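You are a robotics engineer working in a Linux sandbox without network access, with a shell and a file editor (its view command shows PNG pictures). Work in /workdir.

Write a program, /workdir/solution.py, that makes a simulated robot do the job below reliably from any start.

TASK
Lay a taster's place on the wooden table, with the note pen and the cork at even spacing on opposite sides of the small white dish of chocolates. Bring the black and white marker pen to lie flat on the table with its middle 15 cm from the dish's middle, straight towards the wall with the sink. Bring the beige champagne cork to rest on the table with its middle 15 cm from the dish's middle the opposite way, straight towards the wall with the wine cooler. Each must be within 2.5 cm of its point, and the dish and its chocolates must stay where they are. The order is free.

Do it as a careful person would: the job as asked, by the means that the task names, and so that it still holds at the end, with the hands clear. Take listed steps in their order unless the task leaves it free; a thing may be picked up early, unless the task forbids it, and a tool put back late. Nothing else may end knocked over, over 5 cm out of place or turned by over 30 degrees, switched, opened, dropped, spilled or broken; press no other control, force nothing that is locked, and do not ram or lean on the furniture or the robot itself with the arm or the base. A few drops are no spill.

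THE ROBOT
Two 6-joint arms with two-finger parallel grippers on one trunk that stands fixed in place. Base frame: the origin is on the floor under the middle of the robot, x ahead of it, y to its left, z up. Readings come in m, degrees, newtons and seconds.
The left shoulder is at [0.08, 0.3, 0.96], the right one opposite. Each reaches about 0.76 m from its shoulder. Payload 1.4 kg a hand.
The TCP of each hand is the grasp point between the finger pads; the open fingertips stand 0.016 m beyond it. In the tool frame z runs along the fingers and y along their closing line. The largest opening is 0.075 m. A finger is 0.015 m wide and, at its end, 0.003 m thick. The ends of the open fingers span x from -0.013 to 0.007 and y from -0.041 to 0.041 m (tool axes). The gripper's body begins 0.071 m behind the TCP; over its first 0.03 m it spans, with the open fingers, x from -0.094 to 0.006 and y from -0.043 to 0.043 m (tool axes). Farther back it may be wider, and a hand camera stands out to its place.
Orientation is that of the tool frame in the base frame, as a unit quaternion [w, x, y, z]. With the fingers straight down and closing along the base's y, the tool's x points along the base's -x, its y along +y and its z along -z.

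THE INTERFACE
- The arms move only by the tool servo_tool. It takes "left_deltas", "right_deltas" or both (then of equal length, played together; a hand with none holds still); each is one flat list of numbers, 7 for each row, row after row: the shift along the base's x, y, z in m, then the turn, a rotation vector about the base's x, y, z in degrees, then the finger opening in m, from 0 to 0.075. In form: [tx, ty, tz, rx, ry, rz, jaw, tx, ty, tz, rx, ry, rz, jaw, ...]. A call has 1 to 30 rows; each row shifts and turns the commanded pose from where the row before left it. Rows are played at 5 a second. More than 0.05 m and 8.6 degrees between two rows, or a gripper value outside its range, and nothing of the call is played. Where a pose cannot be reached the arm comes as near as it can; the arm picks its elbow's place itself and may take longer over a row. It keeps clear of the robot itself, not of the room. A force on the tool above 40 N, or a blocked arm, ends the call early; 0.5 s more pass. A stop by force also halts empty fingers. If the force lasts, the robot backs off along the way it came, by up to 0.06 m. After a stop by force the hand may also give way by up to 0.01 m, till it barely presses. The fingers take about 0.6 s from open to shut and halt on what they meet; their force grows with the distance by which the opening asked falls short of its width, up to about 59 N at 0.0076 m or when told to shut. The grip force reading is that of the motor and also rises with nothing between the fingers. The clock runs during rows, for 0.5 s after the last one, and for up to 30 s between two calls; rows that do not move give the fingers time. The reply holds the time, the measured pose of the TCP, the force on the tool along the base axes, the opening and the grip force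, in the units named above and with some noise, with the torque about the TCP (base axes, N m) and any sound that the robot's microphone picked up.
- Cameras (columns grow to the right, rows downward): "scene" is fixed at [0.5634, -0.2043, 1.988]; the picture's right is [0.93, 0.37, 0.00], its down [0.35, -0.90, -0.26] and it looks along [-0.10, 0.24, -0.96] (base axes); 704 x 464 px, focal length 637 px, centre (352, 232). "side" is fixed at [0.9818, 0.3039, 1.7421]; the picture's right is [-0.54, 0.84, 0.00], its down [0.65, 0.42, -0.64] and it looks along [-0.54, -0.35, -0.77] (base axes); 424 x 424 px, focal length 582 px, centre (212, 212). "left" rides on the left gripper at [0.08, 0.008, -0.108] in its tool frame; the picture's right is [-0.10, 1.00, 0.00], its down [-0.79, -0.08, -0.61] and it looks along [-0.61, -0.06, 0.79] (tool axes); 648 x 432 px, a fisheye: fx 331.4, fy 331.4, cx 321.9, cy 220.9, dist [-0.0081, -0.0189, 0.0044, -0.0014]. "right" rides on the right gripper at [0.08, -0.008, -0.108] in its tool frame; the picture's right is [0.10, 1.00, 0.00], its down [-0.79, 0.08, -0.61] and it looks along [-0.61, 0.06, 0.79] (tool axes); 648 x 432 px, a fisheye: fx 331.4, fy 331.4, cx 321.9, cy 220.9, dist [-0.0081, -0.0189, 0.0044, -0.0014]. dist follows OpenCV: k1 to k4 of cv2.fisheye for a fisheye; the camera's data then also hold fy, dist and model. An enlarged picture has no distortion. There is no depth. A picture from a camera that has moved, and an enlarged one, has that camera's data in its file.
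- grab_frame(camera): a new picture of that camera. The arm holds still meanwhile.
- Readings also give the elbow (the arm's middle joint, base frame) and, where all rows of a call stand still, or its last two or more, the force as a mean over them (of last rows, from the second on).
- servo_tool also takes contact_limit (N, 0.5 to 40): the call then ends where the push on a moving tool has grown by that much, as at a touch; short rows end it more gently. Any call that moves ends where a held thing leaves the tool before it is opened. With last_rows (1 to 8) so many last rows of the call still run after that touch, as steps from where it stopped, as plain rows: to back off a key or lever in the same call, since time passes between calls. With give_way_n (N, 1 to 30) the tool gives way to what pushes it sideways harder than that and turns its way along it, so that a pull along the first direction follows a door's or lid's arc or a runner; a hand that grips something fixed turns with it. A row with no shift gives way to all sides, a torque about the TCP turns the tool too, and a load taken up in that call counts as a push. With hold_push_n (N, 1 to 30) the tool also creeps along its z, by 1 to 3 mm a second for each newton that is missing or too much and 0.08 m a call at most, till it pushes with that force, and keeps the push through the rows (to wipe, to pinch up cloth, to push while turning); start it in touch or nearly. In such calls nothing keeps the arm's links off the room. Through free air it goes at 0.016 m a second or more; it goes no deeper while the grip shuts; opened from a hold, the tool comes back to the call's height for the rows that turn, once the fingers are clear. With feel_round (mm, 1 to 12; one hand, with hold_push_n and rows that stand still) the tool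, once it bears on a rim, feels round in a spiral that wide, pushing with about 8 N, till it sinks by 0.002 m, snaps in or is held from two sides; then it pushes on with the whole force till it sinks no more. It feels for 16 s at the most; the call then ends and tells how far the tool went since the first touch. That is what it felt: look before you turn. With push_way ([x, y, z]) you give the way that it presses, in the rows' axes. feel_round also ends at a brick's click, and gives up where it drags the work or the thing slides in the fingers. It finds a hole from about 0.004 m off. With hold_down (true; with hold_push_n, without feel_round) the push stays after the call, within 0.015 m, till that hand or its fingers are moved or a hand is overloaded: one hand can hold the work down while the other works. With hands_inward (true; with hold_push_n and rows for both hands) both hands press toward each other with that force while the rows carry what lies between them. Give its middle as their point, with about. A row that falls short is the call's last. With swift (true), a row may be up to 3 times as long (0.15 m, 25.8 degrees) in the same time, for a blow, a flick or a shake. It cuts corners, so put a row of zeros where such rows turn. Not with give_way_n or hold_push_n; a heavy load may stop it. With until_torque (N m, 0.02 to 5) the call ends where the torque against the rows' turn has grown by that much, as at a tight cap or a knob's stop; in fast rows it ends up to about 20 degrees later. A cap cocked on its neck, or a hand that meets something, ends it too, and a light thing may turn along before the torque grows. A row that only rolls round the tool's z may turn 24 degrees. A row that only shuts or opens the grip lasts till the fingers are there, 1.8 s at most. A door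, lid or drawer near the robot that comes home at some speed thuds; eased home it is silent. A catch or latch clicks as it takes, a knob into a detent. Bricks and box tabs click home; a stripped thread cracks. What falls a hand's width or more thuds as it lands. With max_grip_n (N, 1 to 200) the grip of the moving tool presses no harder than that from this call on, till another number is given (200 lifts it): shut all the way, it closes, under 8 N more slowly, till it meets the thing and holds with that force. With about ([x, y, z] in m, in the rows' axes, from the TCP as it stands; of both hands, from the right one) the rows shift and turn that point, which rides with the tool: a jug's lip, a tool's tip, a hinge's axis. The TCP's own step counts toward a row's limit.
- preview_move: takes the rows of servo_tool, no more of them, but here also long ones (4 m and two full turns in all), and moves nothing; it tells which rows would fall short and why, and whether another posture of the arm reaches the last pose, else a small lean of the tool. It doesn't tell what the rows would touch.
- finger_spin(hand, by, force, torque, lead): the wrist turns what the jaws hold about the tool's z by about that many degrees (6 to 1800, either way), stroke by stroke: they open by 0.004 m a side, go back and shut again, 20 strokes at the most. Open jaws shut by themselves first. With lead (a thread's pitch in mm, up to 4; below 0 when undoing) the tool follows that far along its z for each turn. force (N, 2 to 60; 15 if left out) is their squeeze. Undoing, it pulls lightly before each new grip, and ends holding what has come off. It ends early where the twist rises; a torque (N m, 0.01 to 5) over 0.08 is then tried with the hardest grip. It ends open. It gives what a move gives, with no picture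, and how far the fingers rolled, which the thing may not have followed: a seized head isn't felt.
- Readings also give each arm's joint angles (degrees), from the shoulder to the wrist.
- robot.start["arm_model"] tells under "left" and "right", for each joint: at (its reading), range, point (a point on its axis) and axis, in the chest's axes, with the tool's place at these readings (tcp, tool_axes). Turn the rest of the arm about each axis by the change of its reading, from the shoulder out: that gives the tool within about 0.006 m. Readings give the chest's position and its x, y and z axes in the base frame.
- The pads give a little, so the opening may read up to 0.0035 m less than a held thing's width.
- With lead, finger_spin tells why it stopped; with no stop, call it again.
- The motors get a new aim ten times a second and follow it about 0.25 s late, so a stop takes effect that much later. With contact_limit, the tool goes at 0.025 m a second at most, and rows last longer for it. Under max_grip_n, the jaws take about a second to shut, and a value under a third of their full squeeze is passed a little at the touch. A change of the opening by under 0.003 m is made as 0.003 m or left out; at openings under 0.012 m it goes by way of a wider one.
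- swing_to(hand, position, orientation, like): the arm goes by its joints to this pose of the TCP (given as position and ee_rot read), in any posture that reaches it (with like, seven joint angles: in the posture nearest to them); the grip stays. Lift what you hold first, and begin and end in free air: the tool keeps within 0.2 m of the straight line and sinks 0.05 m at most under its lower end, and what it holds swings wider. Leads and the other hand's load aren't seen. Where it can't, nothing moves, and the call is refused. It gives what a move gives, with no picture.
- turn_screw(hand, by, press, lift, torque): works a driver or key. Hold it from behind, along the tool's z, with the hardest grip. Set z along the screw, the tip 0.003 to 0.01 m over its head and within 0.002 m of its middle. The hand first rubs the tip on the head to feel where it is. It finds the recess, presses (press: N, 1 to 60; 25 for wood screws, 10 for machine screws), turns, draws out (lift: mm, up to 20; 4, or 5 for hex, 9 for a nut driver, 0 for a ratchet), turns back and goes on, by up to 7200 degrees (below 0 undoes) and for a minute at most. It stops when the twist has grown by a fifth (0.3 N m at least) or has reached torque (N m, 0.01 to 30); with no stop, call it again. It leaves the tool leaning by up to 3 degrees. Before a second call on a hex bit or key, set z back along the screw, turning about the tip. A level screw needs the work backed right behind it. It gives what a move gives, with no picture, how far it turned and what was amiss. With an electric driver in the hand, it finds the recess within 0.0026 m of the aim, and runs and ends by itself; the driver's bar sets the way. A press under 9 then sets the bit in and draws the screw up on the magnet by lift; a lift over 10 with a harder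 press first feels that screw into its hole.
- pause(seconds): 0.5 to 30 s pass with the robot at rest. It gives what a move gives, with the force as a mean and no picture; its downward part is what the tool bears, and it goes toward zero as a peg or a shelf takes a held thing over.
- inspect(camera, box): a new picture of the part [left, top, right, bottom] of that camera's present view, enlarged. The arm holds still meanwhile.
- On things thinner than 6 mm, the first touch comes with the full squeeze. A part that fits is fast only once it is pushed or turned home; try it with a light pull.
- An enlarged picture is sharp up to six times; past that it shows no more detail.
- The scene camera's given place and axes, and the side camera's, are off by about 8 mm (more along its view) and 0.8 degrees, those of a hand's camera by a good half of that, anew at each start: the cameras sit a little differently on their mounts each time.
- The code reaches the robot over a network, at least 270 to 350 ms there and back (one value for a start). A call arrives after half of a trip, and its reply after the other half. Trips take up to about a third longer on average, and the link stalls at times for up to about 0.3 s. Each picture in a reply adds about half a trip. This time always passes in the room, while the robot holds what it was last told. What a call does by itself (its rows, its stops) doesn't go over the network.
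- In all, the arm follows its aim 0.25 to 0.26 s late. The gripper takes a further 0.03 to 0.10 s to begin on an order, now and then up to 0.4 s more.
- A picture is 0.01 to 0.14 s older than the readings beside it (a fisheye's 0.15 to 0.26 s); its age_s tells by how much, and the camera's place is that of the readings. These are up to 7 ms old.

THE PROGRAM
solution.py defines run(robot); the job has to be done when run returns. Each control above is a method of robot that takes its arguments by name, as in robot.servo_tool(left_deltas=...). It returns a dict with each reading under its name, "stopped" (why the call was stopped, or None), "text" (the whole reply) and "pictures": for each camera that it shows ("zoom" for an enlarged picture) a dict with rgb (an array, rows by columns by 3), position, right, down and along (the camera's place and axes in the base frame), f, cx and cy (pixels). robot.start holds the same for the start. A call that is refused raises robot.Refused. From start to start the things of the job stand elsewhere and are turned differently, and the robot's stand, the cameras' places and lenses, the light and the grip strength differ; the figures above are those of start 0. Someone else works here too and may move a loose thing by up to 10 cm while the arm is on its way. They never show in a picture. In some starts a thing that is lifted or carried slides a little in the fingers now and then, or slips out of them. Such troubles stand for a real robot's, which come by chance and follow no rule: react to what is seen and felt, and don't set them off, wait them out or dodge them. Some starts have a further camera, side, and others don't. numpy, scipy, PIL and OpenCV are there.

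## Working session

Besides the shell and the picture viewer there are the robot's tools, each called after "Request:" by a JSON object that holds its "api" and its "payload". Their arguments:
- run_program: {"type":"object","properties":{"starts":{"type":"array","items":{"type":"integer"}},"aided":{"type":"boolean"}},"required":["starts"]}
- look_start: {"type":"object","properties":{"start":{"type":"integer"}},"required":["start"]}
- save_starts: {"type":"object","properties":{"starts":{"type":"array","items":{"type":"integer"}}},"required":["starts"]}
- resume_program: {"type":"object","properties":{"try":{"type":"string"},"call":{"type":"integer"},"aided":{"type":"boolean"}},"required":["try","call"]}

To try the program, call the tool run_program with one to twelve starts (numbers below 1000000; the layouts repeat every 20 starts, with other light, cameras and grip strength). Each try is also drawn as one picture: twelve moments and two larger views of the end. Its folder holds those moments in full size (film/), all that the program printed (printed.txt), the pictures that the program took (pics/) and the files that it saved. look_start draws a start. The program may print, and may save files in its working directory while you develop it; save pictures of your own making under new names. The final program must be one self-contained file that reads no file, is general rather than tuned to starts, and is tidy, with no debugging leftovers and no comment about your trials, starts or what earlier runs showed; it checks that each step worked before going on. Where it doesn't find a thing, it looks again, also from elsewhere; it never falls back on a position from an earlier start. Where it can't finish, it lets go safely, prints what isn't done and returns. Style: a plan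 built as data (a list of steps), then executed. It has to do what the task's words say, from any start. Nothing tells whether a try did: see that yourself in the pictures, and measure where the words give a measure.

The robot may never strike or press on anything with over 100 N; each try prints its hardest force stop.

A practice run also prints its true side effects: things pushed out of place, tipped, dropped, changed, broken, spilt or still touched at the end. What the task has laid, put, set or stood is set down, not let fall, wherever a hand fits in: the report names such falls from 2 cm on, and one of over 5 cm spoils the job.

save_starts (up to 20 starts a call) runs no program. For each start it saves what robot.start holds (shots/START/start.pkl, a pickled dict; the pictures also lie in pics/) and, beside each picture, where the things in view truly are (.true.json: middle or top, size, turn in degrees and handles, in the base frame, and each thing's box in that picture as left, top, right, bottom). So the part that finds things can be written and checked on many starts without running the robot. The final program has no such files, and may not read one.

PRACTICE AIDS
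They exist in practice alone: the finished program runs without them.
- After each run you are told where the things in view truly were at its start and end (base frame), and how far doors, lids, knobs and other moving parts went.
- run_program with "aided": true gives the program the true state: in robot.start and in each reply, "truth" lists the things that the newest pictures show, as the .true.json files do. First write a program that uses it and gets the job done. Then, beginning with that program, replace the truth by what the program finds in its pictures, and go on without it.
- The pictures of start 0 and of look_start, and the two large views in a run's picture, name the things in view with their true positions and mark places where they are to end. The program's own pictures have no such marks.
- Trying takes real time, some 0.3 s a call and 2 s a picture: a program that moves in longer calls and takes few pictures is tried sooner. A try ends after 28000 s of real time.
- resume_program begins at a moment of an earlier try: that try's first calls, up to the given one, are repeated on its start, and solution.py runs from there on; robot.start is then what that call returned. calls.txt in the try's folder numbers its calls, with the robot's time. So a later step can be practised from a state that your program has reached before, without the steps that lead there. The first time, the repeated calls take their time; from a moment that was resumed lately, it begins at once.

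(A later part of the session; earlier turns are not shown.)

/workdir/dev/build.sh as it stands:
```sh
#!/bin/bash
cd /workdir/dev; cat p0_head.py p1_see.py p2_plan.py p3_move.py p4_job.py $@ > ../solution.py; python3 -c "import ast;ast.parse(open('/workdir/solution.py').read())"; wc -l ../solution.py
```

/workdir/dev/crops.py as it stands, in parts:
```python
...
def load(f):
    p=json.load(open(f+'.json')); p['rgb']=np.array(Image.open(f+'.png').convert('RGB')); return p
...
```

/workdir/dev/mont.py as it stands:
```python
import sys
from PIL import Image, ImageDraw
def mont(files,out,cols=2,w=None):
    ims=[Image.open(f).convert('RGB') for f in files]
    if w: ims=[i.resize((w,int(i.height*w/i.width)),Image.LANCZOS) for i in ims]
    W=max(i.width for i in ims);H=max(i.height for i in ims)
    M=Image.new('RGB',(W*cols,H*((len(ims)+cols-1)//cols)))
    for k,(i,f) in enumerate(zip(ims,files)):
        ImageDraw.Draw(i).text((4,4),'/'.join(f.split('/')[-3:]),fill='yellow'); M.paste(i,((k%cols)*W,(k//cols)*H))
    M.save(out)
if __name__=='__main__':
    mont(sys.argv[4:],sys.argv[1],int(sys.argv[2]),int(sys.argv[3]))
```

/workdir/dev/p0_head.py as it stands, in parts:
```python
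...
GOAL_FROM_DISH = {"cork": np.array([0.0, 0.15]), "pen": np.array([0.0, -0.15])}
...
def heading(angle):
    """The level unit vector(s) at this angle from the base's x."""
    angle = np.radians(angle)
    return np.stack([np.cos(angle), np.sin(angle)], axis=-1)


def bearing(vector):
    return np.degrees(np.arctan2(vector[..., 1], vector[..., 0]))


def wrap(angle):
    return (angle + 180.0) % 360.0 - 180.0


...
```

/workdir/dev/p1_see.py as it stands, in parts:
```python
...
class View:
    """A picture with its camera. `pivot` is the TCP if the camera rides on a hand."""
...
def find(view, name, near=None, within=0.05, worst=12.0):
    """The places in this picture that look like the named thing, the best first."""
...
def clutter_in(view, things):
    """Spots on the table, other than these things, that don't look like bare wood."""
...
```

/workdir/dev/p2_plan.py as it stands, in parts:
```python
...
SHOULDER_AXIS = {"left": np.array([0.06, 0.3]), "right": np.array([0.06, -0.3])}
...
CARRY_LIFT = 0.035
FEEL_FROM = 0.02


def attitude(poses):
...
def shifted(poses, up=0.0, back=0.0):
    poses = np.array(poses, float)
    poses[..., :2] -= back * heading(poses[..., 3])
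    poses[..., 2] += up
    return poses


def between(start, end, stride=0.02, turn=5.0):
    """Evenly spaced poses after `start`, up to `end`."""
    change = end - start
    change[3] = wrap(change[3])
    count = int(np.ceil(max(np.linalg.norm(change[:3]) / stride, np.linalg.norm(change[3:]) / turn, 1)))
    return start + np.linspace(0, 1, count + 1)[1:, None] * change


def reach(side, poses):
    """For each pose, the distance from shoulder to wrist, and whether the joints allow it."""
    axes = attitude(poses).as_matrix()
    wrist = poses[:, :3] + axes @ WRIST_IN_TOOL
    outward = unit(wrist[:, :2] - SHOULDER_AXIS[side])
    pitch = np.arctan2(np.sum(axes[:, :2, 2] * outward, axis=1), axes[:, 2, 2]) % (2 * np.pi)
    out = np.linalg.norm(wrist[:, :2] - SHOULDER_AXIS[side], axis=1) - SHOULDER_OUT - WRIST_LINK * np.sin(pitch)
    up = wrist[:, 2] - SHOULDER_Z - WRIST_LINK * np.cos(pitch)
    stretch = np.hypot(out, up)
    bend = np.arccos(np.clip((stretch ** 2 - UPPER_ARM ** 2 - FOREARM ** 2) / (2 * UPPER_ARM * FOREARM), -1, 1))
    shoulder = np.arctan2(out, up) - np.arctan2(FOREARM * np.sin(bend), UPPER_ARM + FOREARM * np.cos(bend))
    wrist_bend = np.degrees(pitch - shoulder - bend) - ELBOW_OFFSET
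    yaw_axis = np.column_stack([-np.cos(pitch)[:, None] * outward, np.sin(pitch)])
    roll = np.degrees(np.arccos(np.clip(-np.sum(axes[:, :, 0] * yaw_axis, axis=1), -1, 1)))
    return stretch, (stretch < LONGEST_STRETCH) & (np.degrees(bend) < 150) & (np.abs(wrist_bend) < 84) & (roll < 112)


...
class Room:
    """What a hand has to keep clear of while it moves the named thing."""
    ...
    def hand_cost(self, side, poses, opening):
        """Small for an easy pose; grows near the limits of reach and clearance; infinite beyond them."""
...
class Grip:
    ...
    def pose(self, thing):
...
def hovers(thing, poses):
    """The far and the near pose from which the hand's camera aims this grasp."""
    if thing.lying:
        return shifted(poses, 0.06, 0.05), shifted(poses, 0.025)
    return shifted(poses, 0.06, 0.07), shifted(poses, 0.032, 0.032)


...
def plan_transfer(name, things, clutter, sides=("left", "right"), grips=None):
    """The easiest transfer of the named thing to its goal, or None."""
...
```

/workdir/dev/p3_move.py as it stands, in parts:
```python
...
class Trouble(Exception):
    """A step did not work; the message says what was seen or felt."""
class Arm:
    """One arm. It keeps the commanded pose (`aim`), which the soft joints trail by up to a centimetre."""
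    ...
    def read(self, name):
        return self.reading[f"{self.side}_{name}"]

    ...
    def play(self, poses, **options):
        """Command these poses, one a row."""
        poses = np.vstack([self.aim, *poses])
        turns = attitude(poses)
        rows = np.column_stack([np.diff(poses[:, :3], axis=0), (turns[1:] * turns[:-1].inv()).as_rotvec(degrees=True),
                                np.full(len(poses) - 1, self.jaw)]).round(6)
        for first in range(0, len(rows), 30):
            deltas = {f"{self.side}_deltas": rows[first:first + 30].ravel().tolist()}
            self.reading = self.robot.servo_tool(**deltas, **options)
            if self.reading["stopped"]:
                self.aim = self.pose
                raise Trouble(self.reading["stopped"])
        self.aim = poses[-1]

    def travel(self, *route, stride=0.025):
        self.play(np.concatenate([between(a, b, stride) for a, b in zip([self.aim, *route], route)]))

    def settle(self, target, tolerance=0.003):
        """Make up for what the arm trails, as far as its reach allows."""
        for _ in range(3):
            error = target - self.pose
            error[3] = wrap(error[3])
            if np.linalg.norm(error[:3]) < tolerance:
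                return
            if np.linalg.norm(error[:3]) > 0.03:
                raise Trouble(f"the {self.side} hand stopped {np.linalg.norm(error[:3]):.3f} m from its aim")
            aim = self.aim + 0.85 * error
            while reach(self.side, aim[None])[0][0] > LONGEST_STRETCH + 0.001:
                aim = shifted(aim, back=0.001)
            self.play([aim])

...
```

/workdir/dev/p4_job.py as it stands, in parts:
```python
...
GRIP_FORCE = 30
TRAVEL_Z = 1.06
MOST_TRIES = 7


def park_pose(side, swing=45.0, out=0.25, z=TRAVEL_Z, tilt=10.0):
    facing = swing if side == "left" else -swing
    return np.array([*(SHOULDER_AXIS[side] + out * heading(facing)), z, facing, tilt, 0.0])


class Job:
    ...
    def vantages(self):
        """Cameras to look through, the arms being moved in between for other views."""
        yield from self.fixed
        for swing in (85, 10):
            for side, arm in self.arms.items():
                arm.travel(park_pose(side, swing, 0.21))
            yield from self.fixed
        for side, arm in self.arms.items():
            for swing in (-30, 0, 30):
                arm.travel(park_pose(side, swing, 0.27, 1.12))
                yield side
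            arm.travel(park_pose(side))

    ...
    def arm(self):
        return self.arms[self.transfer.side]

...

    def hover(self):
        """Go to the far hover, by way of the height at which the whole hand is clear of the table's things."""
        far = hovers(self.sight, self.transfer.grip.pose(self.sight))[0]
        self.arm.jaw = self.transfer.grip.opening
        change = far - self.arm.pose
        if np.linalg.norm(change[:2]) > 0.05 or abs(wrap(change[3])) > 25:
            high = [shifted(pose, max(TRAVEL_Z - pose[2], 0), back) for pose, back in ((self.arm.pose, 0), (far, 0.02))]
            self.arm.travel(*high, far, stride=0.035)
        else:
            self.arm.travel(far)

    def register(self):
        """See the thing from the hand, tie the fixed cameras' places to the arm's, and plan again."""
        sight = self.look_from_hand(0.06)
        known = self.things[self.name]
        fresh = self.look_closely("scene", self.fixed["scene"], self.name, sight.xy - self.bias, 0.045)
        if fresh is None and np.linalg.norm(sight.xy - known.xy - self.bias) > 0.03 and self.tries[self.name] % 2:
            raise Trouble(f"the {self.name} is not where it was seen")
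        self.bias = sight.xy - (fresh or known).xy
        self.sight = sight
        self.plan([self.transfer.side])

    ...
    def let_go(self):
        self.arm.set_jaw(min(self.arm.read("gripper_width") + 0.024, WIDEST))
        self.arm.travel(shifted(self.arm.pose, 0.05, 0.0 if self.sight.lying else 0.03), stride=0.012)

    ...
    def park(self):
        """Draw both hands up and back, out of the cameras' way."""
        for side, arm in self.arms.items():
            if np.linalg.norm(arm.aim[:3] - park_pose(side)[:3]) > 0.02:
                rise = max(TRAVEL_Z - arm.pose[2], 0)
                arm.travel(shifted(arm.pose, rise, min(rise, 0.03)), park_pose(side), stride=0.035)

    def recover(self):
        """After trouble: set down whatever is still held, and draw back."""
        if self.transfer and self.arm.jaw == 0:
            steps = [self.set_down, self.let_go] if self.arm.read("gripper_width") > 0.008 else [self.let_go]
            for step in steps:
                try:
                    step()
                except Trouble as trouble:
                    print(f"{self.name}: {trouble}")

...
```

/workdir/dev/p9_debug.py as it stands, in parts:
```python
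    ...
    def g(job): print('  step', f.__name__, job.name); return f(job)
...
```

```bash
cd /workdir; cut -c1-330 runs/007_start0/printed.txt | head -70; python3 -c "
import pickle
s=pickle.load(open('shots/0/start.pkl','rb'))
import pprint
pprint.pprint(s['arm_model'],width=160)
print(s.keys())
"
```

```text
    t0.9 l n12 at [0.3061, 0.3023, 1.0335] [0.1, 0.3, 0.3] lag [69.3, -174.5, -26.5] Fz 1.4 w 0.075 g 0.0  ['left hand out of reach, approached as far as the arm can: row 1 (row 1: joint 4 at its end (1 is at the shoulder); short by 0.015 m and 0.0 degrees)']
    t1.9 r n12 at [0.2361, -0.4621, 1.0344] [-0.5, -0.1, -0.2] lag [-0.7, 14.7, -25.6] Fz 1.0 w 0.075 g 0.0  ['right hand out of reach, approached as far as the arm can: row 1 (row 1: joint 4 at its end (1 is at the shoulder); short by 0.016 m and 0.0 degrees)']
   look scene dish near [0.6708, 0.0244] -> xy[0.6708, 0.0243] yaw74 up rise0 m2.9 tcp 
   look scene cork near [0.5305, 0.1219] -> xy[0.5313, 0.1206] yaw89 up rise0 m1.3 tcp 
   look scene pen near [0.5448, -0.1352] -> xy[0.5444, -0.1353] yaw-70 lying rise0 m3.9 tcp 
  step choose_grip cork
   plan cork ('left', Grip(tilt=50, twist=-110, lean=0, offset=0, opening=0.075, cost=0.25), [0.6678, 0.1749, 0.957, -11.6325, 50.0, 0.0], 2, np.float64(0.5))
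  step hover cork
    t5.5 l n23 at [0.3063, 0.2938, 1.0334] [-1.9, 0.3, 0.1] lag [-156.6, 147.6, 16.4] Fz -1.5 w 0.075 g 0.1  ['left hand out of reach, approached as far as the arm can: row 1 (row 1: joint 4 at its end (1 is at the shoulder); short by 0.008 m and 2.0 degrees)']
  step register cork
   look left cork near [0.5313, 0.1206] -> None tcp [0.3063, 0.2938, 1.0334]
cork: the hand's camera doesn't show the cork where it was
    t7.4 l n21 at [0.3063, 0.2938, 1.0335] [-2.1, 0.3, 0.1] lag [69.5, -183.0, -26.5] Fz 1.2 w 0.075 g 0.1  ['left hand out of reach, approached as far as the arm can: row 1 (row 1: joint 4 at its end (1 is at the shoulder); short by 0.021 m and 5.0 degrees)']
   look scene dish near [0.6708, 0.0244] -> xy[0.6708, 0.0243] yaw74 up rise0 m2.7 tcp 
   look scene cork near [0.5305, 0.1218] -> xy[0.5313, 0.1206] yaw90 up rise0 m1.2 tcp 
   look scene pen near [0.5448, -0.1351] -> xy[0.5446, -0.1354] yaw-70 lying rise0 m4.2 tcp 
  step choose_grip cork
   plan cork ('left', Grip(tilt=50, twist=-110, lean=0, offset=0, opening=0.075, cost=0.25), [0.6678, 0.1749, 0.957, -11.6329, 50.0, 0.0], 2, np.float64(0.5))
  step hover cork
    t11.3 l n23 at [0.3114, 0.2759, 1.0318] [-6.3, -0.1, -0.5] lag [-151.1, 130.8, 14.8] Fz -2.8 w 0.075 g 0.2  ['left hand out of reach, approached as far as the arm can: row 2 (row 2: joint 4 at its end (1 is at the shoulder); short by 0.02 m and 5.0 degrees)']
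  step register cork
   look left cork near [0.5313, 0.1206] -> None tcp [0.3114, 0.2759, 1.0318]
cork: the hand's camera doesn't show the cork where it was
    t13.2 l n22 at [0.3115, 0.2763, 1.0315] [-6.8, 0.0, -0.5] lag [74.7, -200.5, -28.5] Fz -2.2 w 0.075 g 0.0  ['left hand out of reach, approached as far as the arm can: row 1 (row 1: joint 4 at its end (1 is at the shoulder); short by 0.019 m and 5.0 degrees)']
   look scene dish near [0.671, 0.0243] -> xy[0.6707, 0.0243] yaw75 up rise0 m2.7 tcp 
   look scene cork near [0.5305, 0.1219] -> xy[0.5313, 0.1207] yaw90 up rise0 m1.2 tcp 
   look scene pen near [0.5448, -0.1351] -> xy[0.5446, -0.1353] yaw-70 lying rise0 m3.8 tcp 
  step choose_grip cork
   plan cork ('left', Grip(tilt=50, twist=-110, lean=0, offset=0, opening=0.075, cost=0.25), [0.6678, 0.1749, 0.957, -11.6325, 50.0, 0.0], 2, np.float64(0.5))
  step hover cork
    t17.0 l n24 at [0.3171, 0.2591, 1.0281] [-11.1, -0.3, -1.2] lag [-145.8, 112.9, 11.1] Fz -1.5 w 0.075 g 0.1  ['left hand out of reach, approached as far as the arm can: row 2 (row 2: joint 4 at its end (1 is at the shoulder); short by 0.02 m and 5.0 degrees)']
  step register cork
   look left cork near [0.5313, 0.1207] -> None tcp [0.3171, 0.2591, 1.0281]
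cork: the hand's camera doesn't show the cork where it was
    t19.2 l n23 at [0.3169, 0.259, 1.0281] [-11.1, -0.5, -1.2] lag [80.1, -217.8, -31.9] Fz -2.4 w 0.075 g 0.1  ['left hand out of reach, approached as far as the arm can: row 1 (row 1: joint 4 at its end (1 is at the shoulder); short by 0.019 m and 4.0 degrees)']
   look scene dish near [0.671, 0.0243] -> xy[0.6707, 0.0243] yaw74 up rise0 m2.7 tcp 
   look scene cork near [0.5305, 0.1219] -> xy[0.5313, 0.1206] yaw90 up rise0 m1.1 tcp 
   look scene pen near [0.5448, -0.1351] -> xy[0.5446, -0.1353] yaw-70 lying rise0 m3.3 tcp 
  step choose_grip cork
   plan cork ('left', Grip(tilt=50, twist=-110, lean=0, offset=0, opening=0.075, cost=0.25), [0.6678, 0.1749, 0.957, -11.6319, 50.0, 0.0], 2, np.float64(0.5))
  step hover cork
    t23.1 l n25 at [0.3226, 0.2413, 1.0256] [-15.9, -0.6, -1.8] lag [-140.3, 95.2, 8.6] Fz -2.4 w 0.075 g 0.1  ['left hand out of reach, approached as far as the arm can: row 2 (row 2: joint 4 at its end (1 is at the shoulder); short by 0.02 m and 5.0 degrees)']
  step register cork
   look left cork near [0.5313, 0.1206] -> xy[0.5208, 0.1197] yaw-176 up rise-0 m3.8 tcp [0.3226, 0.2413, 1.0256]
   look scene cork near [0.5208, 0.1197] -> xy[0.5312, 0.1208] yaw81 up rise0 m1.7 tcp 
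   plan cork ('left', Grip(tilt=50, twist=-110, lean=0, offset=0, opening=0.075, cost=0.25), [0.6574, 0.1739, 0.957, -11.922, 50.0, 0.0], 2, np.float64(0.5))
  step hover cork
    t25.9 l n24 at [0.3229, 0.2415, 1.0257] [-15.9, -0.6, -1.8] lag [-129.5, 96.3, 8.7] Fz -1.2 w 0.075 g 0.1  ['left hand out of reach, approached as far as the arm can: row 1 (row 1: joint 4 at its end (1 is at the shoulder); short by 0.015 m and 4.0 degrees)']
  step home_in cork
    t27.1 l n2 at [0.3552, 0.23, 0.9985] [-16.3, -1.0, -1.8] lag [-132.8, 98.1, 9.5] Fz -4.2 w 0.075 g 0.1  
cork: the left hand stopped 0.165 m from its aim
    t28.3 l n24 at [0.3425, 0.2354, 1.0021] [-16.0, -4.6, -1.9] lag [105.7, -241.4, -57.9] Fz -1.4 w 0.075 g 0.0  ['left hand out of reach, approached as far as the arm can: row 2 (row 2: joint 4 at its end (1 is at the shoulder); short by 0.019 m and 5.0 degrees)']
   look scene dish near [0.6708, 0.0244] -> xy[0.6708, 0.0243] yaw72 up rise0 m2.8 tcp 
   look scene cork near [0.5304, 0.1218] -> xy[0.5313, 0.1206] yaw91 up rise0 m1.1 tcp 
   look scene pen near [0.5448, -0.1351] -> xy[0.5442, -0.1354] yaw-70 lying rise0 m7.0 tcp 
  step choose_grip cork
   plan cork ('left', Grip(tilt=50, twist=-100, lean=0, offset=0, opening=0.075, cost=0.25), [0.6574, 0.1738, 0.957, -11.9231, 50.0, 0.0], 2, np.float64(0.5))
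  step hover cork
    t32.0 l n27 at [0.3459, 0.2302, 1.0001] [-17.5, -4.7, -2.1] lag [-102.9, 99.0, -16.9] Fz -3.0 w 0.075 g 0.1  ['left hand out of reach, approached as far as the arm can: row 1 (row 1: joint 4 at its end (1 is at the shoulder); short by 0.011 m and 2.0 degrees)']
  step register cork
   look left cork near [0.5209, 0.1196] -> None tcp [0.3459, 0.2302, 1.0001]
cork: the hand's camera doesn't show the cork where it was
    t34.0 l n25 at [0.346, 0.2298, 0.999] [-17.5, -4.8, -2.1] lag [109.2, -247.0, -61.0] Fz -2.1 w 0.075 g 0.0  ['left hand out of reach, approached as far as the arm can: row 1 (row 1: joint 4 at its end (1 is at the shoulder); short by 0.013 m and 4.0 degrees)']
   look scene dish near [0.6709, 0.0243] -> xy[0.6708, 0.0243] yaw75 up rise0 m2.7 tcp 
   look scene cork near [0.5305, 0.1219] -> xy[0.5313, 0.1206] yaw92 up rise0 m1.1 tcp 
   look scene pen near [0.5448, -0.1351] -> xy[0.5446, -0.1352] yaw-70 lying rise0 m4.0 tcp 
  step choose_grip cork
   plan cork ('left', Grip(tilt=50, twist=-100, lean=0, offset=0, opening=0.075, cost=0.25), [0.6574, 0.1739, 0.957, -11.9216, 50.0, 0.0], 2, np.float64(0.6))
  step hover cork
    t37.6 l n27 at [0.3488, 0.2218, 0.9967] [-20.1, -4.8, -2.5] lag [-99.8, 92.0, -20.3] Fz -2.7 w 0.075 g 0.0  ['left hand out of reach, approached as far as the arm can: row 1 (row 1: joint 4 at its end (1 is at the shoulder); short by 0.011 m and 3.0 degrees)']
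{'left': {'at': [-0.27, 4.85, 0.0, 87.34, 87.44, 90.3, -0.24],
          'axis': [[0.0, 0.0, -1.0],
                   [-0.0047, 1.0, 0.0],
                   [0.0, 0.0, 0.0],
                   [-0.0047, 1.0, 0.0],
                   [-0.0047, 1.0, 0.0],
                   [1.0, 0.0047, 0.0064],
                   [-0.0064, -0.0053, 1.0]],
          'point': [[0.06, 0.3, -0.0409],
                    [0.08, 0.3001, 0.0],
                    [0.08, 0.3001, 0.0],
                    [0.1023, 0.3002, 0.2631],
                    [0.3494, 0.3013, 0.3136],
                    [0.3894, 0.3016, 0.2399],
                    [0.3501, 0.3016, 0.2044]],
          'range': [[-148.0, 173.0], [-88.0, 118.0], [0.0, 0.0], [2.0, 175.0], [-88.0, 88.0], [2.0, 178.0], [-118.0, 118.0]],
          'slides': [False, False, False, False, False, False, False],
          'tcp': [0.3069, 0.3022, 0.0731],
          'tool_axes': [[-1.0, -0.0005, -0.0064], [-0.0006, 1.0, 0.0053], [0.0064, 0.0053, -1.0]]},
 'right': {'at': [-36.2, 1.39, 0.0, 90.78, 87.67, 90.26, -35.82],
           'axis': [[0.0, 0.0, 1.0],
                    [0.5906, 0.807, 0.0],
                    [0.0, 0.0, 0.0],
                    [0.5906, 0.807, 0.0],
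                    [0.5906, 0.807, 0.0],
                    [-0.8069, 0.5906, -0.0027],
                    [-0.0004, -0.0052, -1.0]],
           'point': [[0.06, -0.3, -0.0409],
                     [0.0762, -0.3118, 0.0],
                     [0.0762, -0.3118, 0.0],
                     [0.0813, -0.3156, 0.2639],
                     [0.2807, -0.4615, 0.3146],
                     [0.3128, -0.485, 0.2407],
                     [0.2809, -0.4619, 0.2053]],
           'range': [[-148.0, 173.0], [-88.0, 118.0], [0.0, 0.0], [2.0, 175.0], [-88.0, 88.0], [2.0, 178.0], [-118.0, 118.0]],
           'slides': [False, False, False, False, False, False, False],
           'tcp': [0.2368, -0.4622, 0.0743],
           'tool_axes': [[-1.0, 0.0067, 0.0004], [0.0067, 1.0, -0.0052], [-0.0004, -0.0052, -1.0]]}}
dict_keys(['stopped', 'text', 't', 'left_position', 'left_ee_rot', 'left_wrist_force', 'left_torque', 'left_gripper_width', 'left_grasp_force', 'left_joint angles', 'left_elbow', 'right_position', 'right_ee_rot', 'right_wrist_force', 'right_torque', 'right_gripper_width', 'right_grasp_force', 'right_joint angles', 'right_elbow', 'chest position', 'chest axes', 'pictures', 'arm_model'])
```

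```bash
cd /workdir; python3 - <<'E'
import json,glob
for s in range(20):
    f=glob.glob(f'shots/{s}/pics/*scene*.true.json')[0]
    d=json.load(open(f))
    things=d if isinstance(d,list) else d.get('things',d)
    if s==0: print(json.dumps(things)[:1500])
E
cat dev/tplan.py; python3 dev/mont.py /tmp/a.png 4 480 $(for i in 0 3 5 6 9 12 14 17; do ls shots/$i/pics/*scene.png; done)
```

```text
[{"name": "marker pen", "centre": [0.538, -0.137, 0.929], "size": [0.135, 0.02, 0.018], "yaw": -70.0, "tilt": 0, "foot_top_z": [0.92, 0.938], "box": [349, 318, 364, 404]}, {"name": "tasting table", "top": [0.643, 0.05, 0.92], "size": [1.46, 0.675], "yaw": -90.0}, {"name": "champagne cork", "centre": [0.525, 0.117, 0.944], "size": [0.032, 0.032, 0.048], "yaw": -3.0, "tilt": 0, "foot_top_z": [0.92, 0.968], "box": [395, 204, 415, 227]}, {"name": "small dish", "centre": [0.664, 0.022, 0.93], "size": [0.144, 0.14, 0.02], "yaw": -90.0, "tilt": 0, "foot_top_z": [0.92, 0.94], "box": [419, 255, 507, 342]}, {"name": "left table drawer", "centre": [0.515, 0.382, 0.799], "handles": [[0.302, 0.382, 0.814]], "moves": "slides", "axis": [-1.0, 0.0, 0.0], "now": 0.0, "shut_open": [0.0, 0.34]}, {"name": "right table drawer", "centre": [0.514, -0.278, 0.799], "handles": [[0.302, -0.278, 0.814]], "moves": "slides", "axis": [-1.0, 0.0, 0.0], "now": 0.0, "shut_open": [0.0, 0.34]}, {"name": "tumbler", "centre": [0.62, -0.63, 0.966], "size": [0.08, 0.078, 0.092], "yaw": -90.0, "tilt": 0, "foot_top_z": [0.92, 1.012]}, {"name": "spittoon", "centre": [0.67, -0.46, 1.003], "size": [0.144, 0.14, 0.167], "yaw": -100.0, "tilt": 0, "foot_top_z": [0.92, 1.087]}, {"name": "dark chocolate", "centre": [0.655, 0.043, 0.933], "size": [0.027, 0.027, 0.017], "yaw": 109.0, "tilt": 0, "foot_top_z": [0.925, 0.942], "box":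 [453, 277, 469, 293]}]
import pickle, json, sys, time, numpy as np
from PIL import Image, ImageDraw
exec(''.join(open('/workdir/dev/'+f).read() for f in ['p0_head.py','p1_see.py','p2_plan.py']))
N={'pen':'marker pen','cork':'champagne cork','dish':'small dish'}
M=Image.new('RGB',(5*352,4*232))
for s in range(20):
    d=pickle.load(open(f'/workdir/shots/{s}/start.pkl','rb'))
    v=View(d['pictures']['scene']); th={n:find(v,n,worst=30)[0] for n in N}
    cl=clutter_in(v,th)
    im=Image.fromarray(d['pictures']['scene']['rgb']); D=ImageDraw.Draw(im)
    for p in v.pixels(np.c_[cl,np.full(len(cl),0.94)]): D.rectangle([p[0]-1,p[1]-1,p[0]+1,p[1]+1],fill='cyan')
    M.paste(im.resize((352,232)),(352*(s%5),232*(s//5)))
    T={o['name']:o for o in json.load(open(f'/workdir/shots/{s}/pics/000_scene.true.json'))['things']}
    for n in N: th[n].xy=np.array(T[N[n]]['centre'][:2]); th[n].rise=0.005
    line=f'{s:2d}'
    for n in ['cork','pen']:
        t=time.time(); p=plan_transfer(n,th,cl); g=p.grip; goal=th['dish'].xy+GOAL_FROM_DISH[n]
        short=np.linalg.norm(p.place[:2]+g.ahead*heading(p.place[3])-goal)
        line+=f' | {n} {p.side[0]} c{p.cost:4.1f} tilt{g.tilt} az{g.pose(th[n])[3]:4.0f}>{p.place[3]:3.0f} '+(f'tw{g.twist:3d} ln{g.lean:3d} off{g.offset:.3f}' if n=='pen' else '')+f' short{short*1000:3.0f} via{len(p.route)-2} {time.time()-t:.1f}s'
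        th[n].xy=goal
    print(line)
M.save('/tmp/a.png')
d=pickle.load(open(f'/workdir/shots/18/start.pkl','rb')); v=View(d['pictures']['scene']); print('cooler',v.on_level(v.rays([[76,58],[5,118]]),-0.92)+[0,0.35,0])
d=pickle.load(open(f'/workdir/shots/11/start.pkl','rb')); v=View(d['pictures']['scene']); print('sink',v.on_level(v.rays([[690,120],[520,22]]),-0.92)+[0,0.30,0])
```

View /tmp/a.png

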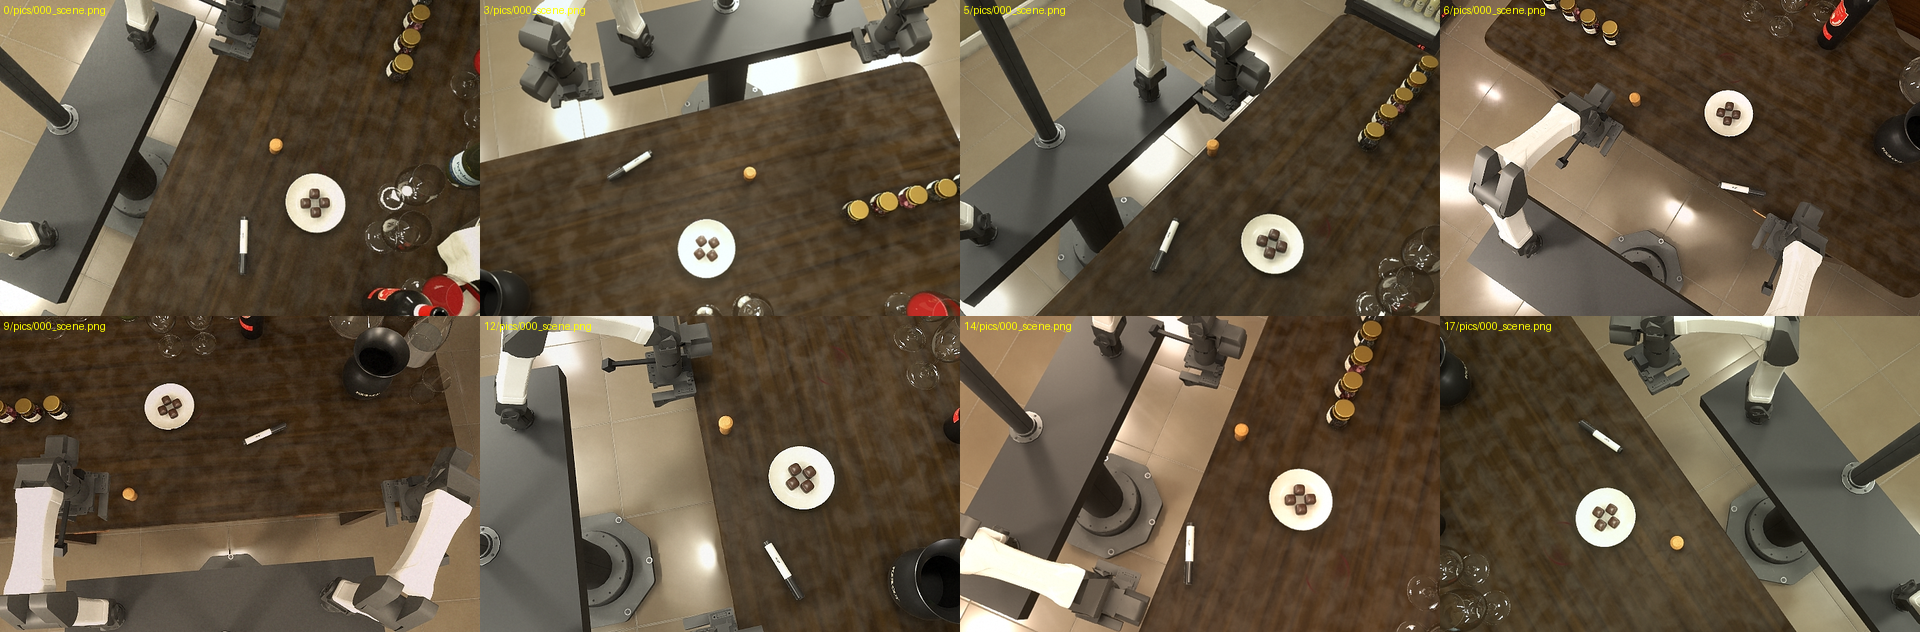

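```bash
cd /workdir; python3 - <<'E'
import pickle, json, numpy as np
np.set_printoptions(precision=3,suppress=True,linewidth=200)
exec(''.join(open('/workdir/dev/'+f).read() for f in ['p0_head.py','p1_see.py','p2_plan.py','p3_move.py']))
class R: pass
for s in range(20):
    r=R(); r.start=pickle.load(open(f'shots/{s}/start.pkl','rb'))
    T={}
    import glob
    for f in glob.glob(f'shots/{s}/pics/*.true.json'):
        for o in json.load(open(f))['things']: T[o['name']]=o
    t=T['tasting table']
    print(s,*[ (Arm(r,k).pose.round(2).tolist(), reach(k,Arm(r,k).pose[None])[1][0], r.start[k+'_joint angles'][4]) for k in ('left','right')],'edge',round(t['top'][0]-t['size'][1]/2,3), 'spit',T.get('spittoon',{}).get('centre'))
# height limit by radius and tilt
for swerve in (0,45,90):
  print('swerve',swerve)
  for tilt in (0,10,20,30,40,50):
    row=[]
    for out in (0.15,0.2,0.25,0.3,0.35,0.4,0.45,0.5,0.55,0.6):
        zs=np.arange(0.85,1.4,0.005)
        P=np.array([[0.06+out,0.3,z,swerve,tilt,0] for z in zs]); ok=reach('left',P)[1]
        row.append(f'{zs[ok].min():.2f}-{zs[ok].max():.2f}' if ok.any() else '    -    ')
    print(tilt,*row)
E
```

```text
0 ([0.31, 0.3, 1.03, 0.0, 0.34, 0.34], np.False_, 87.4) ([0.24, -0.46, 1.03, -0.34, 0.0, -0.34], np.False_, 87.7) edge 0.305 spit [0.67, -0.46, 1.003]
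1 ([0.31, 0.3, 1.03, -0.23, 0.23, 0.46], np.False_, 87.7) ([0.24, -0.46, 1.03, -0.34, -0.23, -0.34], np.False_, 87.7) edge 0.355 spit None
2 ([0.31, 0.3, 1.03, -0.46, 0.23, 0.46], np.False_, 87.6) ([0.24, -0.46, 1.03, -0.34, 0.0, -0.34], np.False_, 87.7) edge 0.355 spit None
3 ([0.31, 0.3, 1.03, -0.46, 0.34, 0.46], np.False_, 87.6) ([0.24, -0.46, 1.03, -0.0, 0.11, -0.34], np.False_, 87.5) edge 0.355 spit None
4 ([0.31, 0.3, 1.03, -0.0, 0.23, -0.34], np.False_, 87.6) ([0.24, -0.46, 1.03, -0.34, 0.0, -0.34], np.False_, 87.6) edge 0.355 spit None
5 ([0.31, 0.3, 1.03, -0.46, 0.23, -0.46], np.False_, 87.6) ([0.24, -0.46, 1.03, -0.34, -0.11, -0.46], np.False_, 87.6) edge 0.355 spit None
6 ([0.4, 0.3, 0.88, -0.34, 0.12, -0.34], np.True_, 59.8) ([0.4, -0.3, 0.88, -0.0, 0.46, -0.46], np.True_, 59.5) edge 0.505 spit None
7 ([0.31, 0.3, 1.03, -0.46, -0.0, 0.46], np.False_, 86.8) ([0.25, -0.47, 1.03, 0.05, 3.55, -2.18], np.False_, 84.1) edge 0.305 spit [0.67, -0.46, 1.003]
8 ([0.31, 0.3, 1.03, -0.12, 0.23, -0.46], np.False_, 87.7) ([0.24, -0.46, 1.03, -0.11, 0.0, -0.69], np.False_, 87.5) edge 0.305 spit [0.67, -0.36, 1.003]
9 ([0.31, 0.3, 1.03, -0.23, 0.46, -0.46], np.False_, 87.4) ([0.24, -0.46, 1.03, -0.34, 0.46, 0.0], np.False_, 87.6) edge 0.305 spit [0.67, -0.46, 1.003]
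10 ([0.3, 0.3, 1.03, -0.11, -0.8, -0.34], np.False_, 88.1) ([0.24, -0.46, 1.03, -0.46, -0.11, -0.57], np.False_, 87.6) edge 0.305 spit None
11 ([0.3, 0.3, 1.03, 0.0, -0.34, -0.8], np.False_, 87.9) ([0.24, -0.46, 1.03, -0.23, 0.34, 0.12], np.False_, 87.7) edge 0.355 spit None
12 ([0.4, 0.3, 0.89, -0.12, 0.46, -0.46], np.True_, 59.9) ([0.4, -0.3, 0.89, 0.34, -0.0, -0.46], np.True_, 60.1) edge 0.505 spit None
13 ([0.31, 0.3, 1.03, -0.11, -0.0, 0.46], np.False_, 87.7) ([0.24, -0.46, 1.03, -0.34, 0.23, -0.34], np.False_, 87.6) edge 0.355 spit None
14 ([0.3, 0.3, 0.89, -0.57, -0.69, -0.23], np.True_, 55.9) ([0.31, -0.3, 0.88, 0.46, 0.57, -0.35], np.True_, 53.3) edge 0.456 spit None
15 ([0.3, 0.3, 1.03, -0.23, -0.92, -0.35], np.False_, 88.1) ([0.24, -0.46, 1.03, -0.23, 0.46, -0.11], np.False_, 87.5) edge 0.305 spit [0.67, -0.36, 1.003]
16 ([0.31, 0.3, 1.03, -0.0, 0.23, -0.34], np.False_, 87.6) ([0.24, -0.46, 1.03, -0.34, -0.11, -0.46], np.False_, 87.6) edge 0.305 spit None
17 ([0.31, 0.3, 1.03, -0.57, 0.23, -0.46], np.False_, 87.6) ([0.24, -0.46, 1.03, -0.34, -0.12, 0.57], np.False_, 88.2) edge 0.355 spit None
18 ([0.31, 0.3, 1.03, 0.0, 0.46, 0.46], np.False_, 87.5) ([0.24, -0.46, 1.03, 0.11, 0.23, -0.46], np.False_, 87.5) edge 0.305 spit None
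19 ([0.31, 0.3, 1.03, 0.12, 0.34, 0.57], np.False_, 87.5) ([0.24, -0.46, 1.03, -0.34, 0.34, 0.12], np.False_, 87.7) edge 0.355 spit None
swerve 0
0 0.85-1.01 0.85-1.02 0.85-1.02 0.85-1.01 0.85-0.99 0.85-0.95 0.85-0.89     -         -         -    
10 0.85-1.03 0.85-1.05 0.85-1.06 0.85-1.05 0.85-1.04 0.85-1.02 0.85-0.97 0.85-0.89     -         -    
20 0.85-1.06 0.85-1.09 0.85-1.10 0.85-1.10 0.85-1.09 0.85-1.07 0.85-1.04 0.85-0.98 0.85-0.87     -    
30 0.86-1.10 0.85-1.13 0.85-1.14 0.85-1.15 0.85-1.14 0.85-1.13 0.85-1.10 0.85-1.05 0.85-0.98 0.85-0.85
40 0.89-1.14 0.87-1.17 0.85-1.19 0.85-1.20 0.85-1.20 0.85-1.18 0.85-1.16 0.85-1.11 0.85-1.06 0.85-0.98
50 0.91-1.20 0.91-1.23 0.89-1.24 0.85-1.25 0.85-1.25 0.85-1.23 0.85-1.21 0.85-1.17 0.85-1.12 0.85-1.06
swerve 45
0 0.85-1.00 0.85-1.02 0.85-1.02 0.85-1.01 0.85-0.99 0.85-0.96 0.85-0.91     -         -         -    
10 0.85-1.02 0.85-1.04 0.85-1.04 0.85-1.04 0.85-1.03 0.85-1.01 0.85-0.97 0.85-0.89     -         -    
20 0.85-1.04 0.85-1.06 0.85-1.07 0.85-1.07 0.85-1.07 0.85-1.05 0.85-1.02 0.85-0.96     -         -    
30 0.85-1.04 0.85-1.08 0.85-1.10 0.85-1.10 0.85-1.10 0.85-1.09 0.85-1.06 0.85-1.02 0.85-0.92     -    
40 0.85-1.03 0.85-1.09 0.85-1.12 0.85-1.14 0.85-1.14 0.85-1.13 0.85-1.11 0.85-1.06 0.85-0.99 0.85-0.87
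50 0.85-1.00 0.85-1.10 0.85-1.15 0.85-1.17 0.85-1.18 0.85-1.17 0.85-1.15 0.85-1.11 0.85-1.05 0.85-0.96
swerve 90
0 0.85-0.99 0.85-1.01 0.85-1.02 0.85-1.02 0.85-1.00 0.85-0.98 0.85-0.94 0.85-0.88     -         -    
10 0.85-0.99 0.85-1.01 0.85-1.01 0.85-1.01 0.85-1.00 0.85-0.98 0.85-0.94 0.85-0.88     -         -    
20 0.85-0.98 0.85-1.00 0.85-1.01 0.85-1.01 0.85-1.00 0.85-0.97 0.85-0.94 0.85-0.87     -         -    
30 0.85-0.96 0.85-0.98 0.85-0.99 0.85-0.99 0.85-0.99 0.85-0.96 0.85-0.93 0.85-0.86     -         -    
40     -         -     0.85-0.97 0.85-0.98 0.85-0.97 0.85-0.95 0.85-0.91     -         -         -    
50     -         -         -         -         -     0.85-0.92 0.85-0.88     -         -         -    
```

```bash
cd /workdir/dev; python3 - <<'E'
import re
p=open('p2_plan.py').read()
p=p.replace('''FEEL_FROM = 0.02
''','''FEEL_FROM = 0.02
CRUISE_Z = 1.04
''')
p=p.replace('''def reach(side, poses):''','''def aloft(side, swing, out=0.27, z=CRUISE_Z):
    """A pose well over the small things and easy for the wrist. `swing` counts away from the other arm."""
    facing = swing if side == "left" else -swing
    return np.array([*(SHOULDER_AXIS[side] + out * heading(facing)), z, facing, 28.0, 0.0])


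def cruise_route(side, start, end):
    """Up from `start`, round the shoulder, and down to `end`."""
    ends = np.array([start[:2], end[:2]]) - SHOULDER_AXIS[side]
    swings = bearing(ends) * (1 if side == "left" else -1)
    outs = np.clip(np.linalg.norm(ends, axis=1) - 0.03, 0.27, 0.47)
    count = 2 + int(abs(swings[1] - swings[0]) // 30)
    return [aloft(side, *spot) for spot in zip(np.linspace(*swings, count), np.linspace(*outs, count))] + [end]


def reach(side, poses):''')
open('p2_plan.py','w').write(p)

p=open('p3_move.py').read()
p=p.replace('''            if self.reading["stopped"]:
                self.aim = self.pose
                raise Trouble(self.reading["stopped"])
        self.aim = poses[-1]
''','''            if self.reading["stopped"] or "out of reach" in self.reading["text"]:
                self.aim = self.pose
                if self.reading["stopped"] or np.linalg.norm(self.aim[:3] - poses[-1, :3]) > 0.02:
                    raise Trouble(self.reading["stopped"] or f"the {self.side} hand can't reach its aim")
                return
        self.aim = poses[-1]
''')
p=p.replace('''    def settle(self''','''    def cruise(self, end):
        if np.linalg.norm(end[:3] - self.aim[:3]) < 0.05 and abs(wrap(end[3] - self.aim[3])) < 25:
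            self.travel(end)
        else:
            self.travel(*cruise_route(self.side, self.aim, end), stride=0.035)

    def settle(self''')
open('p3_move.py','w').write(p)

p=open('p4_job.py').read()
p=p.replace('''TRAVEL_Z = 1.06
MOST_TRIES = 7


def park_pose(side, swing=45.0, out=0.25, z=TRAVEL_Z, tilt=10.0):
    facing = swing if side == "left" else -swing
    return np.array([*(SHOULDER_AXIS[side] + out * heading(facing)), z, facing, tilt, 0.0])
''','''PARK_SWING = 45.0
MOST_TRIES = 7
''')
p=p.replace("arm.travel(park_pose(side, swing, 0.21))","arm.cruise(aloft(side, swing))")
p=p.replace("arm.travel(park_pose(side, swing, 0.27, 1.12))","arm.travel(aloft(side, swing, z=1.11))")
p=p.replace("for swing in (-30, 0, 30):","for swing in (20, -10, -40):")
p=p.replace("arm.travel(park_pose(side))","arm.cruise(aloft(side, PARK_SWING))")
a=p.index('    def hover(self):'); b=p.index('    def register(self):')
p=p[:a]+'''    def hover(self):
        self.arm.jaw = self.transfer.grip.opening
        self.arm.cruise(hovers(self.sight, self.transfer.grip.pose(self.sight))[0])

'''+p[b:]
a=p.index('            if np.linalg.norm(arm.aim[:3] - park_pose'); b=p.index('    def recover(self):')
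p=p[:a]+'''            if not np.allclose(arm.aim, aloft(side, PARK_SWING)):
                arm.cruise(aloft(side, PARK_SWING))

'''+p[b:]
open('p4_job.py','w').write(p)
E
cat > tcruise.py <<'E'
import pickle, json, sys, time, numpy as np, glob
exec(''.join(open('/workdir/dev/'+f).read() for f in ['p0_head.py','p1_see.py','p2_plan.py','p3_move.py']).replace("return stretch, (stretch <","global LAST; LAST=(wrist_bend,roll,np.degrees(bend))\n    return stretch, (stretch <"))
N={'pen':'marker pen','cork':'champagne cork','dish':'small dish'}
class R: pass
def chk(side,a,b,room=None):
    r=cruise_route(side,a,b); P=np.concatenate([between(x,y,0.035) for x,y in zip([a]+r,r)])
    st,ok=reach(side,P); wb,ro,be=LAST
    return f'n{len(P)} st{st.max():.3f} wb{wb.max():.0f} ro{ro.max():.0f} be{be.max():.0f}'+(f' c{room.hand_cost(side,P,0.075).max():.1f}' if room else '')
for s in range(20):
    r=R(); r.start=d=pickle.load(open(f'/workdir/shots/{s}/start.pkl','rb'))
    v=View(d['pictures']['scene']); th={n:find(v,n,worst=30)[0] for n in N}
    cl=clutter_in(v,th)
    T={o['name']:o for o in json.load(open(f'/workdir/shots/{s}/pics/000_scene.true.json'))['things']}
    for n in N: th[n].xy=np.array(T[N[n]]['centre'][:2]); th[n].rise=0.005
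    line=f'{s:2d} '+' '.join(chk(k,Arm(r,k).pose,aloft(k,45))[-14:] for k in ('left','right'))
    for n in ['cork','pen']:
        p=plan_transfer(n,th,cl); g=p.grip; goal=th['dish'].xy+GOAL_FROM_DISH[n]
        far=hovers(th[n],g.pose(th[n]))[0]
        line+=f' | {n} '+chk(p.side,aloft(p.side,45),far,Room('x',{**th,'x':th[n]},cl))
        th[n].xy=goal
        line+=' ; '+chk(p.side,shifted(p.place,0.05,0.03*(n=='cork')),aloft(p.side,45),Room('x',{**th,'x':th[n]},cl))
    print(line)
E
python3 tcruise.py; ./build.sh p9_debug.py
```

```text
 0  wb83 ro0 be93 wb86 ro33 be92 | cork n21 st0.435 wb61 ro1 be93 c1.4 ; n19 st0.489 wb69 ro2 be92 c1.4 | pen n34 st0.490 wb78 ro92 be92 c0.0 ; n21 st0.502 wb69 ro1 be92 c0.3
 1  wb84 ro0 be93 wb86 ro34 be92 | cork n21 st0.377 wb62 ro2 be110 c0.0 ; n21 st0.489 wb69 ro1 be92 c0.0 | pen n31 st0.474 wb73 ro79 be92 c0.2 ; n18 st0.501 wb69 ro2 be92 c0.3
 2  wb84 ro0 be93 wb86 ro33 be92 | cork n19 st0.363 wb62 ro3 be103 c1.3 ; n20 st0.489 wb69 ro1 be92 c1.3 | pen n20 st0.432 wb67 ro57 be92 c1.4 ; n13 st0.490 wb69 ro6 be92 c1.0
 3  wb84 ro0 be93 wb86 ro34 be92 | cork n23 st0.467 wb64 ro1 be96 c1.2 ; n23 st0.490 wb69 ro1 be92 c0.0 | pen n25 st0.406 wb69 ro78 be92 c0.6 ; n16 st0.511 wb69 ro1 be92 c1.8
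 4  wb84 ro0 be93 wb86 ro33 be92 | cork n22 st0.467 wb64 ro2 be92 c1.4 ; n21 st0.489 wb69 ro1 be92 c1.4 | pen n28 st0.482 wb75 ro71 be92 c0.0 ; n19 st0.503 wb69 ro2 be92 c0.5
 5  wb84 ro0 be93 wb86 ro33 be92 | cork n17 st0.359 wb62 ro12 be111 c0.9 ; n15 st0.489 wb69 ro2 be92 c0.3 | pen n27 st0.446 wb62 ro32 be92 c1.1 ; n22 st0.515 wb69 ro7 be92 cinf
 6  wb61 ro0 be92  wb61 ro0 be92 | cork n18 st0.451 wb62 ro2 be92 c0.0 ; n19 st0.489 wb69 ro2 be92 c0.0 | pen n35 st0.477 wb77 ro96 be92 c1.8 ; n19 st0.507 wb69 ro2 be92 c1.4
 7  wb83 ro0 be93 wb82 ro33 be92 | cork n19 st0.359 wb62 ro2 be107 c1.4 ; n20 st0.489 wb69 ro1 be92 c1.4 | pen n32 st0.442 wb82 ro85 be92 c0.1 ; n17 st0.498 wb69 ro2 be92 c1.4
 8  wb84 ro0 be93 wb86 ro34 be92 | cork n26 st0.423 wb61 ro40 be92 c1.4 ; n19 st0.489 wb69 ro2 be92 c1.4 | pen n32 st0.449 wb83 ro91 be92 c0.0 ; n19 st0.505 wb69 ro2 be92 c0.7
 9  wb83 ro0 be93 wb86 ro33 be92 | cork n20 st0.359 wb62 ro12 be110 c0.3 ; n15 st0.489 wb69 ro2 be92 c1.3 | pen n32 st0.491 wb82 ro87 be92 c0.0 ; n22 st0.511 wb69 ro1 be92 c1.7
10  wb84 ro0 be93 wb86 ro33 be92 | cork n19 st0.416 wb61 ro4 be92 c0.0 ; n20 st0.489 wb69 ro1 be92 c0.0 | pen n21 st0.412 wb67 ro62 be92 c0.0 ; n13 st0.500 wb69 ro1 be92 c0.2
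11  wb84 ro0 be93 wb86 ro33 be92 | cork n18 st0.359 wb62 ro4 be118 c0.1 ; n19 st0.489 wb69 ro7 be92 c1.0 | pen n25 st0.457 wb63 ro70 be92 c0.8 ; n14 st0.507 wb69 ro4 be92 c1.1
12  wb61 ro0 be92  wb61 ro0 be92 | cork n22 st0.441 wb61 ro2 be95 c0.0 ; n19 st0.489 wb69 ro2 be92 c0.0 | pen n32 st0.509 wb76 ro81 be92 c2.0 ; n19 st0.512 wb69 ro2 be92 c2.1
13  wb84 ro0 be93 wb86 ro33 be92 | cork n28 st0.359 wb71 ro70 be98 c1.0 ; n16 st0.489 wb69 ro7 be92 c1.4 | pen n26 st0.439 wb61 ro26 be92 c1.4 ; n25 st0.509 wb69 ro16 be92 c1.4
14 wb62 ro0 be103 wb62 ro0 be104 | cork n21 st0.404 wb61 ro3 be103 c0.0 ; n19 st0.489 wb69 ro2 be92 c0.8 | pen n34 st0.457 wb77 ro101 be92 c1.4 ; n21 st0.505 wb69 ro7 be92 c0.7
15  wb84 ro0 be93 wb86 ro34 be92 | cork n22 st0.359 wb62 ro26 be102 c0.0 ; n16 st0.489 wb69 ro2 be92 c1.4 | pen n27 st0.446 wb62 ro29 be92 c1.4 ; n25 st0.515 wb69 ro15 be92 cinf
16  wb84 ro0 be93 wb86 ro34 be92 | cork n19 st0.359 wb62 ro5 be106 c0.1 ; n19 st0.469 wb65 ro1 be92 c1.2 | pen n16 st0.433 wb63 ro48 be92 c0.9 ; n14 st0.487 wb68 ro15 be92 c1.0
17  wb84 ro0 be93 wb86 ro33 be92 | cork n19 st0.392 wb61 ro4 be94 c0.0 ; n19 st0.488 wb68 ro1 be92 c0.0 | pen n18 st0.424 wb62 ro57 be92 c0.0 ; n12 st0.489 wb69 ro1 be92 c0.0
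18  wb83 ro0 be93 wb86 ro34 be92 | cork n17 st0.385 wb62 ro10 be96 c0.2 ; n19 st0.489 wb69 ro1 be92 c1.4 | pen n19 st0.483 wb74 ro55 be92 c1.4 ; n13 st0.504 wb69 ro6 be92 c1.4
19  wb84 ro0 be93 wb86 ro33 be92 | cork n22 st0.392 wb61 ro4 be109 c0.1 ; n22 st0.489 wb69 ro1 be92 c1.0 | pen n23 st0.428 wb64 ro69 be92 c1.3 ; n16 st0.504 wb69 ro1 be92 c0.8
905 ../solution.py
```

```bash
cd /workdir/dev; sed -i 's/0.03, 0.27, 0.47)/0.03, 0.27, 0.45)/' p2_plan.py; sed -i 's/shifted(self.arm.pose, 0.05, 0.0 if self.sight.lying else 0.03)/shifted(self.arm.pose, 0.05, 0.035)/' p4_job.py; ./build.sh p9_debug.py
```

```text
905 ../solution.py
```

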